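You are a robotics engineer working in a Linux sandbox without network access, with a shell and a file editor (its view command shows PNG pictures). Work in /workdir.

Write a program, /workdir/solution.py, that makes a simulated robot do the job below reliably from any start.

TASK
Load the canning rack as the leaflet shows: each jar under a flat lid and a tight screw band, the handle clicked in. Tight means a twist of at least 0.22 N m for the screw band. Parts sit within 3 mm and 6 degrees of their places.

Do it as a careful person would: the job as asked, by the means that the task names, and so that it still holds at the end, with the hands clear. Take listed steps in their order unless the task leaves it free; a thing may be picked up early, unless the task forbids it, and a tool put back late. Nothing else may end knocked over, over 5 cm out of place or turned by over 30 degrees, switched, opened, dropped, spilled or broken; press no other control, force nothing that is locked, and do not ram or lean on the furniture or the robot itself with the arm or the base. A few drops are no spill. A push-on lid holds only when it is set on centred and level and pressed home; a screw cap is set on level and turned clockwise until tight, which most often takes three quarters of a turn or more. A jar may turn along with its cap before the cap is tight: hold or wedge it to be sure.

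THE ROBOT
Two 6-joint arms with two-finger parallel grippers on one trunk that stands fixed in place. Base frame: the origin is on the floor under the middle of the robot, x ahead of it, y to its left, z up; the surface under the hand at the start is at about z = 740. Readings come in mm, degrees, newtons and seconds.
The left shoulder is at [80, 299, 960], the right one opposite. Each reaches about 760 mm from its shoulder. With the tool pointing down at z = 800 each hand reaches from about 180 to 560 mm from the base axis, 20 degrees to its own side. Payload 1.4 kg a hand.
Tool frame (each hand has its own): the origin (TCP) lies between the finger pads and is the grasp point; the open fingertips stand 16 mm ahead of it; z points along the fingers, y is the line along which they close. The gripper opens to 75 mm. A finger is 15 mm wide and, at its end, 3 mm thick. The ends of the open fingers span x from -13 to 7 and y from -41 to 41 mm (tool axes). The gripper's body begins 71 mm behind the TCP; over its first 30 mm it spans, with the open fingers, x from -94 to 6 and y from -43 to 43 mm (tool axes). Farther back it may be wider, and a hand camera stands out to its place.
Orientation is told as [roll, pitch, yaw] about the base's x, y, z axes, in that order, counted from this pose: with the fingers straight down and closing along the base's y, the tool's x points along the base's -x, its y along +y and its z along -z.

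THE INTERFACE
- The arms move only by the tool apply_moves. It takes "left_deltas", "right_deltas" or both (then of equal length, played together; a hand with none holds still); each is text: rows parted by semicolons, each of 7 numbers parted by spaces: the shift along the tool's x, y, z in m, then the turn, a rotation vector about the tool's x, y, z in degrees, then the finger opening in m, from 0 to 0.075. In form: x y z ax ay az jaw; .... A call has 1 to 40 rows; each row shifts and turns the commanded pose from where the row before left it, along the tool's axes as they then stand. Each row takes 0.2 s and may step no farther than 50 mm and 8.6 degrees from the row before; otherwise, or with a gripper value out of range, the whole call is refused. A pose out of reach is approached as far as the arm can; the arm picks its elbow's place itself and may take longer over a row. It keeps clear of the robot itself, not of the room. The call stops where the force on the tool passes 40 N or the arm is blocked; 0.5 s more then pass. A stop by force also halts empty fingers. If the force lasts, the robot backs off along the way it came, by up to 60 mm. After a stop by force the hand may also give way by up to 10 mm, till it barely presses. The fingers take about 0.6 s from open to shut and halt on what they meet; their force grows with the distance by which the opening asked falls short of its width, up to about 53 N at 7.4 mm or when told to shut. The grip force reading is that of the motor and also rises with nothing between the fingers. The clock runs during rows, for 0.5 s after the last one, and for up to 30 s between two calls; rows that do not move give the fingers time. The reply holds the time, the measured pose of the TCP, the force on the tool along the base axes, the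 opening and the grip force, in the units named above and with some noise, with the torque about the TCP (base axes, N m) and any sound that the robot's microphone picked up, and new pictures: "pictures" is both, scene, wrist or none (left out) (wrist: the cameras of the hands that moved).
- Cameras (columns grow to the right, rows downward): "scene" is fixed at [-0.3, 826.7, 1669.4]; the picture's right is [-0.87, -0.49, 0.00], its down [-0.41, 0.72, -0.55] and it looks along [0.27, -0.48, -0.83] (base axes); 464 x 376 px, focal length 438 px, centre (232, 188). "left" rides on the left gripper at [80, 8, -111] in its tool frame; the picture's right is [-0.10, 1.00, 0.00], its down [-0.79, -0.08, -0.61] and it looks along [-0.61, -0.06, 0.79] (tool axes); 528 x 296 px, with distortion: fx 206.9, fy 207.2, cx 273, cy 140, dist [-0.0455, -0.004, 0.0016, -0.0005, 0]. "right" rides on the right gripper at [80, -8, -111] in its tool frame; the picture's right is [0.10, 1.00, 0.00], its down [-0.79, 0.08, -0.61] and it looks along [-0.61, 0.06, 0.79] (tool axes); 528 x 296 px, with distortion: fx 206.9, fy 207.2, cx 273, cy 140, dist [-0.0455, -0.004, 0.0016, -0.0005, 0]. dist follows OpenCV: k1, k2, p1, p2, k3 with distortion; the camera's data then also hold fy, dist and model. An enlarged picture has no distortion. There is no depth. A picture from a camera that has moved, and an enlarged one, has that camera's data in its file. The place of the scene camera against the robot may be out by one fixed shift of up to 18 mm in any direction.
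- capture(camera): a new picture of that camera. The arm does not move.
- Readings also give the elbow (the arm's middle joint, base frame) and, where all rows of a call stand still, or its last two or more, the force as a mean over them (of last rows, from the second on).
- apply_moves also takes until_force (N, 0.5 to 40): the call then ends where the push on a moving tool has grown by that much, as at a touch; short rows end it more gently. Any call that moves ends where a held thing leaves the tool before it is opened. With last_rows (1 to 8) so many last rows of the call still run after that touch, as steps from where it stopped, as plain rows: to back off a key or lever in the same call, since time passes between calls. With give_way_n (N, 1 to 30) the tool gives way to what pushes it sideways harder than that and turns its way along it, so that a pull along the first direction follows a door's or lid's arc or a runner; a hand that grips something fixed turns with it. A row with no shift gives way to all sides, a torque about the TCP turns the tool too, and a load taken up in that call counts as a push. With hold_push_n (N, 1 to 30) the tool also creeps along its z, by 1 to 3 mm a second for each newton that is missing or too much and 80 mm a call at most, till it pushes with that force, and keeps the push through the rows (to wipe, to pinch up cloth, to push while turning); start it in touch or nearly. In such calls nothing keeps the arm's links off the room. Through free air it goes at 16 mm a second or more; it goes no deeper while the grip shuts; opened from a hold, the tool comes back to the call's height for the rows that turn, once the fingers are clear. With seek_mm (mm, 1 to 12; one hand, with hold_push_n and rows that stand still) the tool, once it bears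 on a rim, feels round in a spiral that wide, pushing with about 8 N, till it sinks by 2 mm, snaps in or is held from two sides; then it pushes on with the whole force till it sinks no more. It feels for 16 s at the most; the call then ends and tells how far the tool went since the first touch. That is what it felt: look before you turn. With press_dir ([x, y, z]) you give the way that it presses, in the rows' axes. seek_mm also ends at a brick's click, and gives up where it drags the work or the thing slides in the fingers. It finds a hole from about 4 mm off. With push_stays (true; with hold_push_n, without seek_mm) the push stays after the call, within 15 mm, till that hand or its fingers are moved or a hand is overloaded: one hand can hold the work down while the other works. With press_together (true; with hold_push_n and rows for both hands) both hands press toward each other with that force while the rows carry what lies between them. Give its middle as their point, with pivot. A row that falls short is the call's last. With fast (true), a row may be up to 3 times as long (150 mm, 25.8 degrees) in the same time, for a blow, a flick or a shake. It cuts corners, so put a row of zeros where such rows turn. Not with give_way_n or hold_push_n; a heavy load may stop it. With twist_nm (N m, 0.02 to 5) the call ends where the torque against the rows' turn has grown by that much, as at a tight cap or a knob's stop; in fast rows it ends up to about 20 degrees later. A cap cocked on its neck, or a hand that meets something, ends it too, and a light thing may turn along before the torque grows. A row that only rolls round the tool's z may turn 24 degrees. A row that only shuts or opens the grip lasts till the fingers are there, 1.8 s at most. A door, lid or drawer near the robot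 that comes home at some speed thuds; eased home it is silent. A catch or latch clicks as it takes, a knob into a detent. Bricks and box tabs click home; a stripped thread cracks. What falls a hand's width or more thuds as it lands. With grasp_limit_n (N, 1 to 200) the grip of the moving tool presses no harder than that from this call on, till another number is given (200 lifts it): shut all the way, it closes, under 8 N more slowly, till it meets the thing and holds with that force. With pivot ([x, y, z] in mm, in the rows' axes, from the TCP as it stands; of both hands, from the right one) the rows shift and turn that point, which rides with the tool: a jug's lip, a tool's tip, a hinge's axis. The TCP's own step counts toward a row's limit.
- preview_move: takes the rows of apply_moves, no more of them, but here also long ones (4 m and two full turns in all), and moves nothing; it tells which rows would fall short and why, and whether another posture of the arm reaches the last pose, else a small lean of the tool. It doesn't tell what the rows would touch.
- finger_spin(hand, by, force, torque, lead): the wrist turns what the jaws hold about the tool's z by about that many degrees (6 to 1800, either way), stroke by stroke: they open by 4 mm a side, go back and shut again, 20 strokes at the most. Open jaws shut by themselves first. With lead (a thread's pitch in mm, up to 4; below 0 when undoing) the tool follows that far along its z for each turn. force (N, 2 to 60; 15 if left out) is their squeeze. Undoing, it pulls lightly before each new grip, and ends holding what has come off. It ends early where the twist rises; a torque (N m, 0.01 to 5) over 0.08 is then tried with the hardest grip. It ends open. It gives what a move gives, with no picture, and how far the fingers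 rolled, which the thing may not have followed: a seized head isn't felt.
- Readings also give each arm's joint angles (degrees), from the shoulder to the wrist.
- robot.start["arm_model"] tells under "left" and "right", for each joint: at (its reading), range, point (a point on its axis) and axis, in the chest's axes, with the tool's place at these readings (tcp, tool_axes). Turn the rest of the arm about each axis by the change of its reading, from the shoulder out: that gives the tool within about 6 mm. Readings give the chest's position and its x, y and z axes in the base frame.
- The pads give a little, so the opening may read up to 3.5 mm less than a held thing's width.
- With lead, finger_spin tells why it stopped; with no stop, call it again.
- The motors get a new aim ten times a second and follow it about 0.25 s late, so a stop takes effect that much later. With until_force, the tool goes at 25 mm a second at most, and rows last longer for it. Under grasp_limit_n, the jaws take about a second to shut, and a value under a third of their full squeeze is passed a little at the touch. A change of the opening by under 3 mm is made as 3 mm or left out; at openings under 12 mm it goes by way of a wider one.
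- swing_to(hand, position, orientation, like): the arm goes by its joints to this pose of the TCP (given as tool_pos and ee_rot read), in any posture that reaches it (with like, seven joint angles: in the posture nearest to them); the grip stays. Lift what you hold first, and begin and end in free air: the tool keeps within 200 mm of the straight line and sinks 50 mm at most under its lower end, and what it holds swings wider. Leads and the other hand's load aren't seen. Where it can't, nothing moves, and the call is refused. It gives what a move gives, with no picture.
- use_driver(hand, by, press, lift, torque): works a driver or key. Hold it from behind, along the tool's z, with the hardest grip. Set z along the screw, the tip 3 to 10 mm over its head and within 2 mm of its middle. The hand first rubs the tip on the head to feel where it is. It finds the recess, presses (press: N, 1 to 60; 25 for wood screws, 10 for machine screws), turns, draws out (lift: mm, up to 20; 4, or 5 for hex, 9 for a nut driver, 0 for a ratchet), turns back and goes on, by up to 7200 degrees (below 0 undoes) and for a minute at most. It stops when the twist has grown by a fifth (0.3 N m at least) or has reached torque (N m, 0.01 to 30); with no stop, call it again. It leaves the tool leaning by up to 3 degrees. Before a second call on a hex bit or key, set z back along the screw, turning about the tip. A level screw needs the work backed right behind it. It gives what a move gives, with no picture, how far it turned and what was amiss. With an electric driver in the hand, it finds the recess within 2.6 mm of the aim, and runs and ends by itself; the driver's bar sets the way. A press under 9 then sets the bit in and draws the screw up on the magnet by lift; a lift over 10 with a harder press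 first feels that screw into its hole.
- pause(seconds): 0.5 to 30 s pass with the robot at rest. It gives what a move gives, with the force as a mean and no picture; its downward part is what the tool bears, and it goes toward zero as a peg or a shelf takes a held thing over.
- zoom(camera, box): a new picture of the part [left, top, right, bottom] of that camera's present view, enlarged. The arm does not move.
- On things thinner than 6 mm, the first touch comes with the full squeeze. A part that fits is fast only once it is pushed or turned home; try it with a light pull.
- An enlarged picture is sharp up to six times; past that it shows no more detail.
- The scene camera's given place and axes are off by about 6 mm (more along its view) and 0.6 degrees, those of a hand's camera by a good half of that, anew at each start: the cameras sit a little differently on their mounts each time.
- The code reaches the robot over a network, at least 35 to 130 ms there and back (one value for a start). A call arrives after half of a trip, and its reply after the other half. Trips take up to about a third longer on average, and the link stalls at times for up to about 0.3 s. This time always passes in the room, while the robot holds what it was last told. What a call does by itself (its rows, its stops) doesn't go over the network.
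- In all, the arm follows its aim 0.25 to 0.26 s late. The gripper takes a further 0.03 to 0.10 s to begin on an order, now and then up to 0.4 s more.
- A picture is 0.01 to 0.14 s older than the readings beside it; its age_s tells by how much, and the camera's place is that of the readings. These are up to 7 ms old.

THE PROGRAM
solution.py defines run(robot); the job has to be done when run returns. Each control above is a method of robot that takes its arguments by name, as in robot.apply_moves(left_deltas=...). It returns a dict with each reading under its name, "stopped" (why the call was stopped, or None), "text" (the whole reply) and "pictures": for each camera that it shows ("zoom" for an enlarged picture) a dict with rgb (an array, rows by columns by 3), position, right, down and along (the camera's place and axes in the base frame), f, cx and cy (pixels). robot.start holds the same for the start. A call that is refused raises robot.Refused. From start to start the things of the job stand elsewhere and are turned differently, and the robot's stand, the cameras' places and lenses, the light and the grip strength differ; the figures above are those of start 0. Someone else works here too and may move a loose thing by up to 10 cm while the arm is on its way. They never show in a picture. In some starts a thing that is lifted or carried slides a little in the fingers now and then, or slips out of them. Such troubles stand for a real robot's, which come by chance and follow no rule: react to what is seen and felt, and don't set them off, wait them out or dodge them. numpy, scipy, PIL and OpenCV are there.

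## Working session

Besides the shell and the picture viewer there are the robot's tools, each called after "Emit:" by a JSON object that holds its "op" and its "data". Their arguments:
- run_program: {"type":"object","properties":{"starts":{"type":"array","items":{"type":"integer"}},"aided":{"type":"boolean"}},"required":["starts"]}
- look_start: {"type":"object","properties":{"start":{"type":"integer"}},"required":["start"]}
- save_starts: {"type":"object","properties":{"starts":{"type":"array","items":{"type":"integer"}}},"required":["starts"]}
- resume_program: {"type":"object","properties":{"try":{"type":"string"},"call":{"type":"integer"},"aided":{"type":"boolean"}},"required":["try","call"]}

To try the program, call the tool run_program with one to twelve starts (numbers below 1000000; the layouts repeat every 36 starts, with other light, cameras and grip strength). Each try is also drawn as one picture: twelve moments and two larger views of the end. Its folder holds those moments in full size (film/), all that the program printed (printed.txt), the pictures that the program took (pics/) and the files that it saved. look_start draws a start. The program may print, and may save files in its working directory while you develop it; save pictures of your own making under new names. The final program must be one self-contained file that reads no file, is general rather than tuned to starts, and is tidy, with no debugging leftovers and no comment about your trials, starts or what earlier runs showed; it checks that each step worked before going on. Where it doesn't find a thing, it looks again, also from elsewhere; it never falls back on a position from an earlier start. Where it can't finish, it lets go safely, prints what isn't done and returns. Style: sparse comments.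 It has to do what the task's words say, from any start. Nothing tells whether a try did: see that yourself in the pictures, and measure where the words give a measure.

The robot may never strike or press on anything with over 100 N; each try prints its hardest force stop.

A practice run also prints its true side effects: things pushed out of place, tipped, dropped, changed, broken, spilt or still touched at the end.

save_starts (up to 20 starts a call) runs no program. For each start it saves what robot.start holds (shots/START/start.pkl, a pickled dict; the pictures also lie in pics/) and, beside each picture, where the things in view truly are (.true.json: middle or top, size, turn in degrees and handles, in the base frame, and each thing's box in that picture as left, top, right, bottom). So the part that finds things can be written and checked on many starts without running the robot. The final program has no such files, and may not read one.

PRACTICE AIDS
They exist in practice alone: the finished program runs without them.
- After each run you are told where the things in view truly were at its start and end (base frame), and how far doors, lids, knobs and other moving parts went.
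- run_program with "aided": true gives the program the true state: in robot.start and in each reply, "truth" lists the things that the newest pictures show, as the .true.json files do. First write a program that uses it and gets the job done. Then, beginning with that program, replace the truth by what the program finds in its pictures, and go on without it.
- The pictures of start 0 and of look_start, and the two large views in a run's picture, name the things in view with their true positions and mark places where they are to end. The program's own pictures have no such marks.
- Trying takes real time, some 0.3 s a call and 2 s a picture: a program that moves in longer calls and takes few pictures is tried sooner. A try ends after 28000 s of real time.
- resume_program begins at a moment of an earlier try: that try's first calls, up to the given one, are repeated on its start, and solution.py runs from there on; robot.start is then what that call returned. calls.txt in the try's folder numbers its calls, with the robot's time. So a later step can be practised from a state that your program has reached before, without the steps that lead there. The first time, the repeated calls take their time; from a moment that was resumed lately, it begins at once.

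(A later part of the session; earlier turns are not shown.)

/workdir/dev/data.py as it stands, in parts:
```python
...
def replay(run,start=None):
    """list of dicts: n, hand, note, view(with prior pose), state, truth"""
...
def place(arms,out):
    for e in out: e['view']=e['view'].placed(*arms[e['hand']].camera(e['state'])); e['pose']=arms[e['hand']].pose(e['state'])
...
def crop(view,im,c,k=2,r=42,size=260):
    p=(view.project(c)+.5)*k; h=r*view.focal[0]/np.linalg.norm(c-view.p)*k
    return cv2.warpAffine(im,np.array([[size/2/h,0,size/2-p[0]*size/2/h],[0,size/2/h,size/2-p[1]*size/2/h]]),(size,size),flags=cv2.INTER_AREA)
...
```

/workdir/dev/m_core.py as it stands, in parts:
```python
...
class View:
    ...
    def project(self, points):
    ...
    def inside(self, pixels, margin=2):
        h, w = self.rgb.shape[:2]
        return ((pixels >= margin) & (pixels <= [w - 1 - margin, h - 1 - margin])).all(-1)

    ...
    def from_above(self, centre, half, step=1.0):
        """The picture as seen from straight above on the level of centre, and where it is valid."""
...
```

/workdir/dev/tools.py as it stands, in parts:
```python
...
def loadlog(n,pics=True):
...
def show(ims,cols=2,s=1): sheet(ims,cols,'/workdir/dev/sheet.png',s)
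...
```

View /workdir/dev/sheet.png

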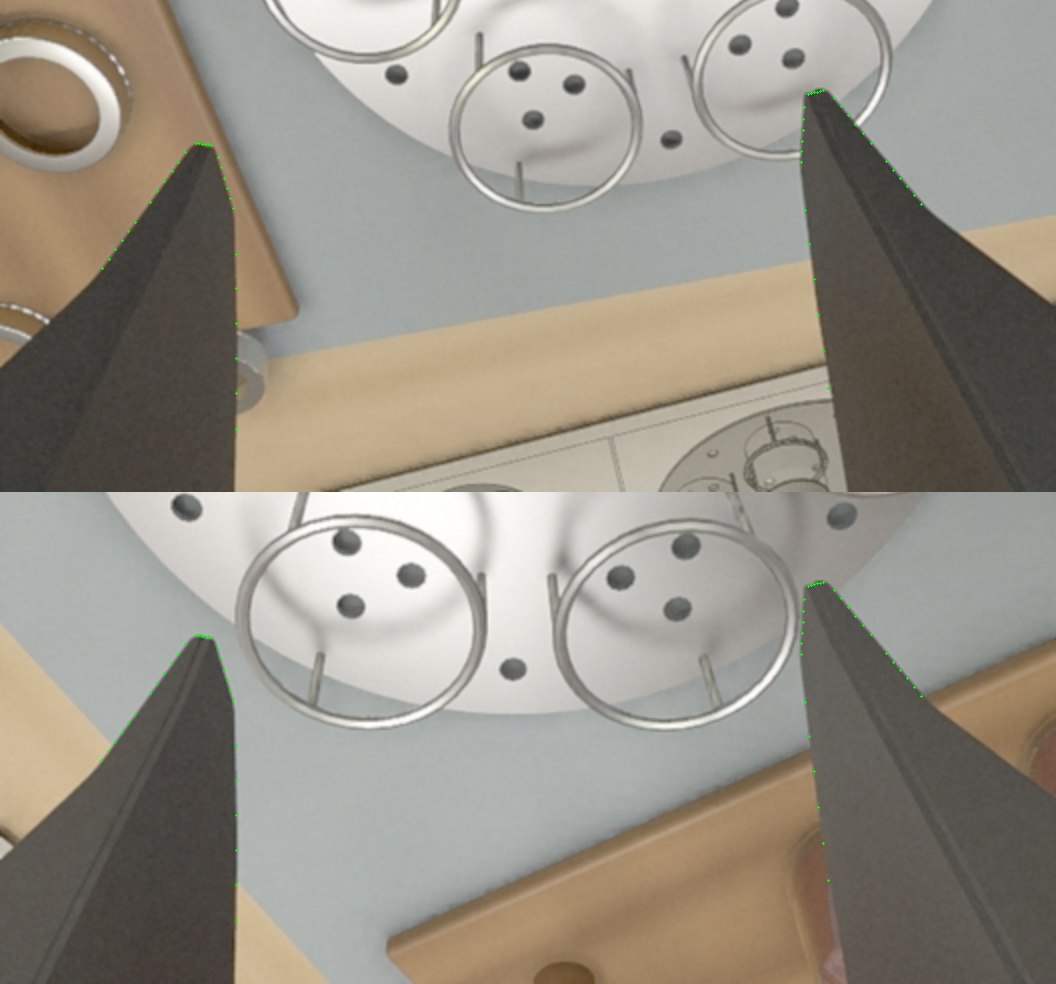

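```bash
cd /workdir/dev
cat > c6.py <<'E'
from data import *
M=pickle.load(open('M16.pkl','rb'))
st=loadlog(9)[0][3]; E={}
for run in (7,9):
    arms,out,T=replay(run,st); arms['left'].model=M[0,'left']; place(arms,out)
    for e in out: E[run,e['n']]=e
ims=[]
for k in [(9,23),(9,106),(9,110),(9,114)]+[k for k in E if k[0]==7 and E[k]['zoom']][:2]:
    e=E[k]; v=e['view']; tcp=e['pose'][0]
    t=min([t for t in e['truth'] if t['name']==NAME['jar']],key=lambda t:np.linalg.norm(t['centre']-tcp)); c0=np.array(t['centre'])+[0,0,30]
    im=(255*(v.rgb/255)**.7).astype(np.uint8); ims.append(crop(v,im,c0,1,48,400))
for s in (1,2,7,12,16,18):
    arms,out,T=replay((16,s))
    for h in arms: arms[h].model=M[s,h]
    place(arms,out); best=None
    for e in out:
        if e['note']=='tile':
            for t in T:
                if t['name']==NAME['jar'] and t['centre'][2]>780:
                    c0=np.array(t['centre'])+[0,0,30]; v=e['view']; d=np.linalg.norm(c0-v.p)
                    if v.inside(v.project(c0),60) and (best is None or d<best[0]): best=(d,v,c0)
    d,v,c0=best; ims.append(crop(v,(255*(v.rgb/255)**.7).astype(np.uint8),c0,1,48,400))
show(ims,4,1)
E
python3 c6.py
```

```text
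(no output)
```

View /workdir/dev/sheet.png

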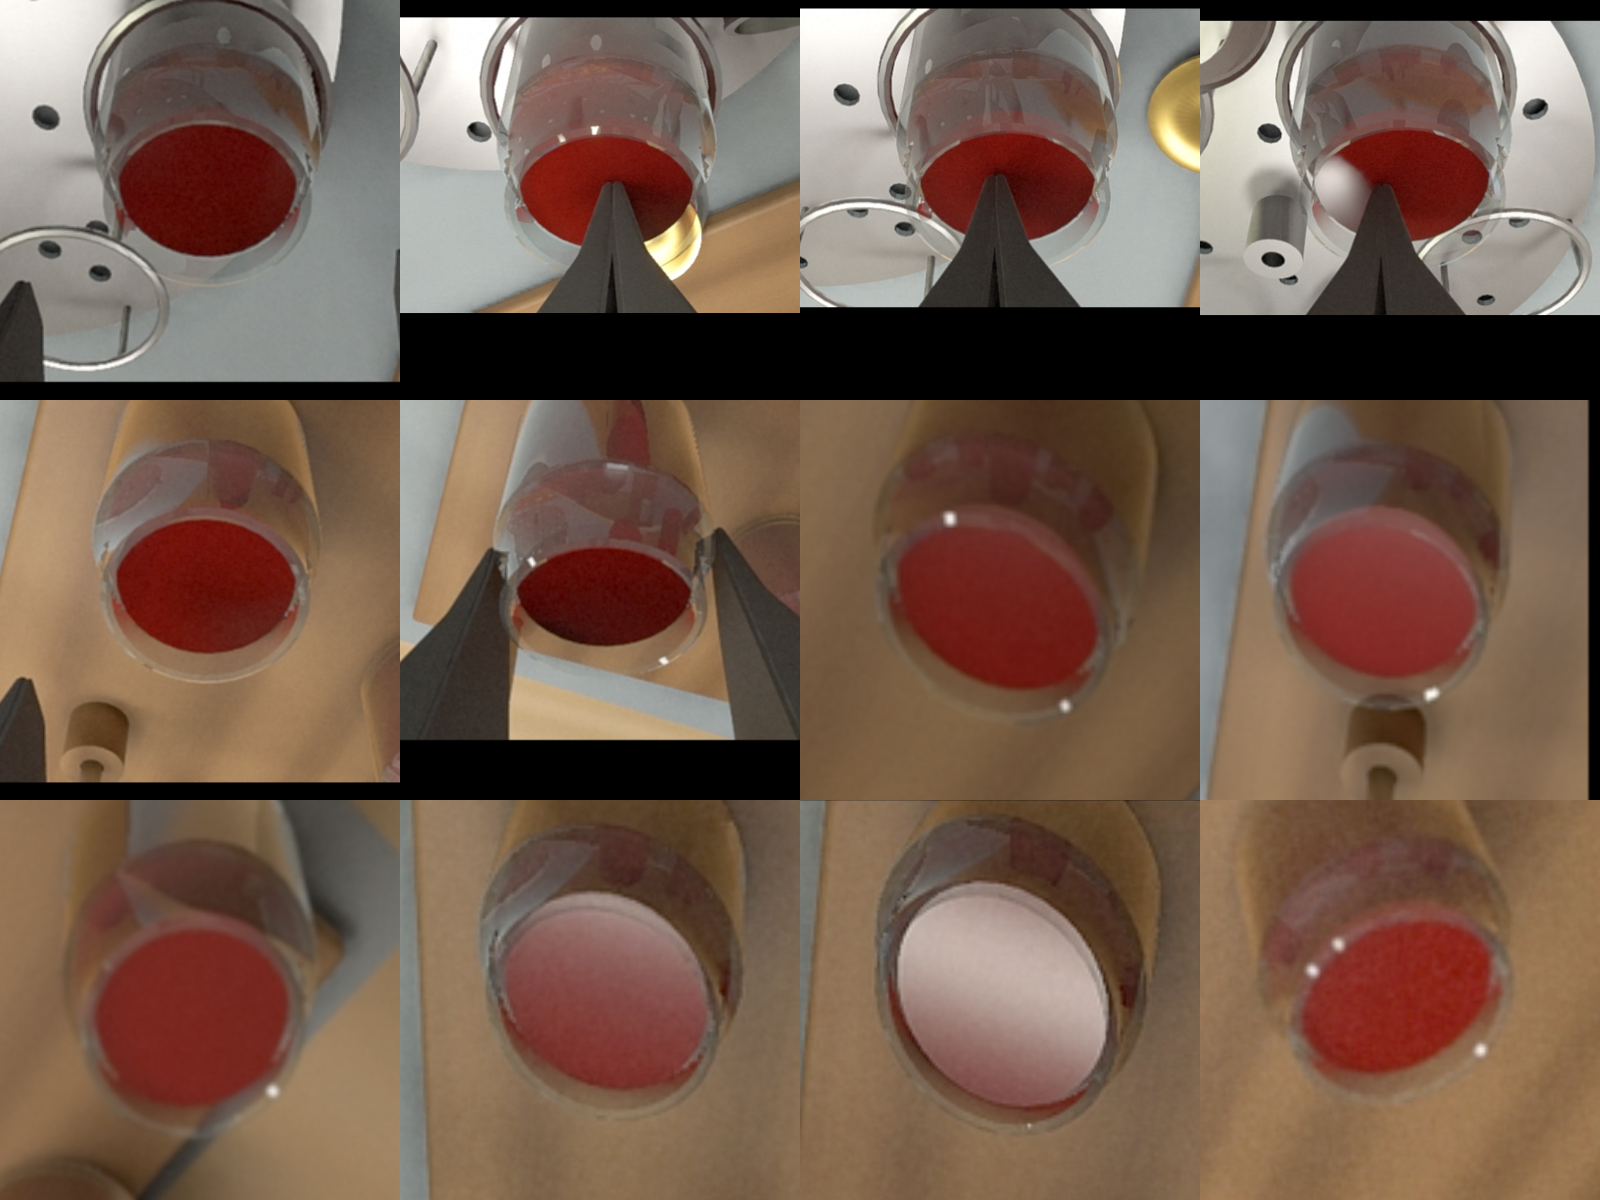

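```bash
cd /workdir/dev; cat > c7.py <<'E'
from data import *
M=pickle.load(open('M16.pkl','rb'))
ims=[]
for s in (1,4,10,16,18):
    arms,out,T=replay((16,s))
    for h in arms: arms[h].model=M[s,h]
    place(arms,out); t=[t for t in T if t['name']==NAME['jar'] and t['centre'][2]<780][0]; print(s,t); c0=np.array(t['centre'],float)
    C=[]
    for e in out:
        v=e['view']
        if e['hand']=='left' and e['note'] in ('tile','jars') and v.inside(v.project(c0),25): C.append((np.linalg.norm(c0-v.p)/v.focal[0],e))
    C.sort(key=lambda c:c[0])
    for d,e in (C+C)[:3]:
        top,valid,g=e['view'].from_above(c0,75,.5); ims.append((255*(top/255)**.7).astype(np.uint8)[::-1,::-1])
ims=[ims[j*3+i] for i in range(3) for j in range(5)]
show(ims,5,1)
E
python3 c7.py
```

```text
1 {'name': 'filled jelly jar', 'centre': [484.0, 743.0, 767.0], 'size': [56.0, 56.0, 74.0], 'yaw': 178.0, 'tilt': 90, 'foot_top_z': [735.0, 800.0]}
4 {'name': 'filled jelly jar', 'centre': [315.0, 696.0, 767.0], 'size': [56.0, 56.0, 74.0], 'yaw': 4.0, 'tilt': 90, 'foot_top_z': [735.0, 800.0]}
10 {'name': 'filled jelly jar', 'centre': [377.0, 686.0, 767.0], 'size': [56.0, 56.0, 74.0], 'yaw': -174.0, 'tilt': 90, 'foot_top_z': [735.0, 800.0]}
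16 {'name': 'filled jelly jar', 'centre': [365.0, 681.0, 768.0], 'size': [56.0, 56.0, 74.0], 'yaw': -6.0, 'tilt': 90, 'foot_top_z': [738.0, 798.0]}
18 {'name': 'filled jelly jar', 'centre': [557.0, 740.0, 768.0], 'size': [56.0, 56.0, 74.0], 'yaw': 177.0, 'tilt': 90, 'foot_top_z': [732.0, 804.0]}
```

View /workdir/dev/sheet.png

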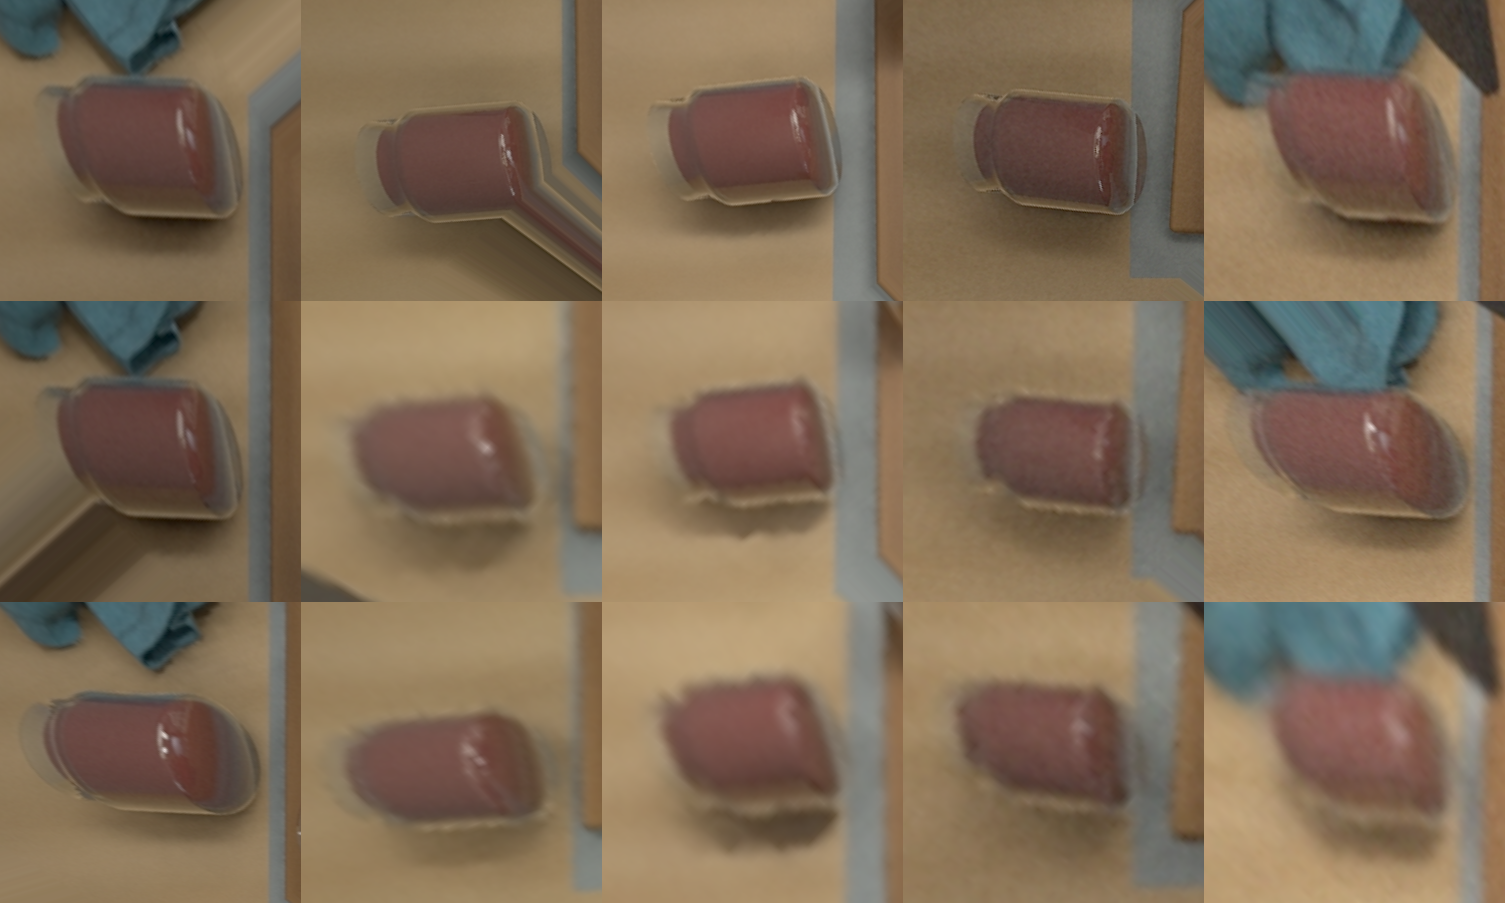

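```bash
cd /workdir/dev; cat > c8.py <<'E'
from data import *
M=pickle.load(open('M16.pkl','rb'))
ims=[]
for s in (0,7,16):
    arms,out,T=replay((16,s))
    for e in out:
        if e['n'] in (14,20,22) or (e['note']=='jars' and e['n']>15): 
            im=(255*(e['view'].rgb/255)**.7).astype(np.uint8); cv2.putText(im,f"{s}:{e['n']}",(4,16),0,.55,(0,255,255),2); ims.append(im)
show(ims,3,1)
E
python3 c8.py
```

```text
(no output)
```

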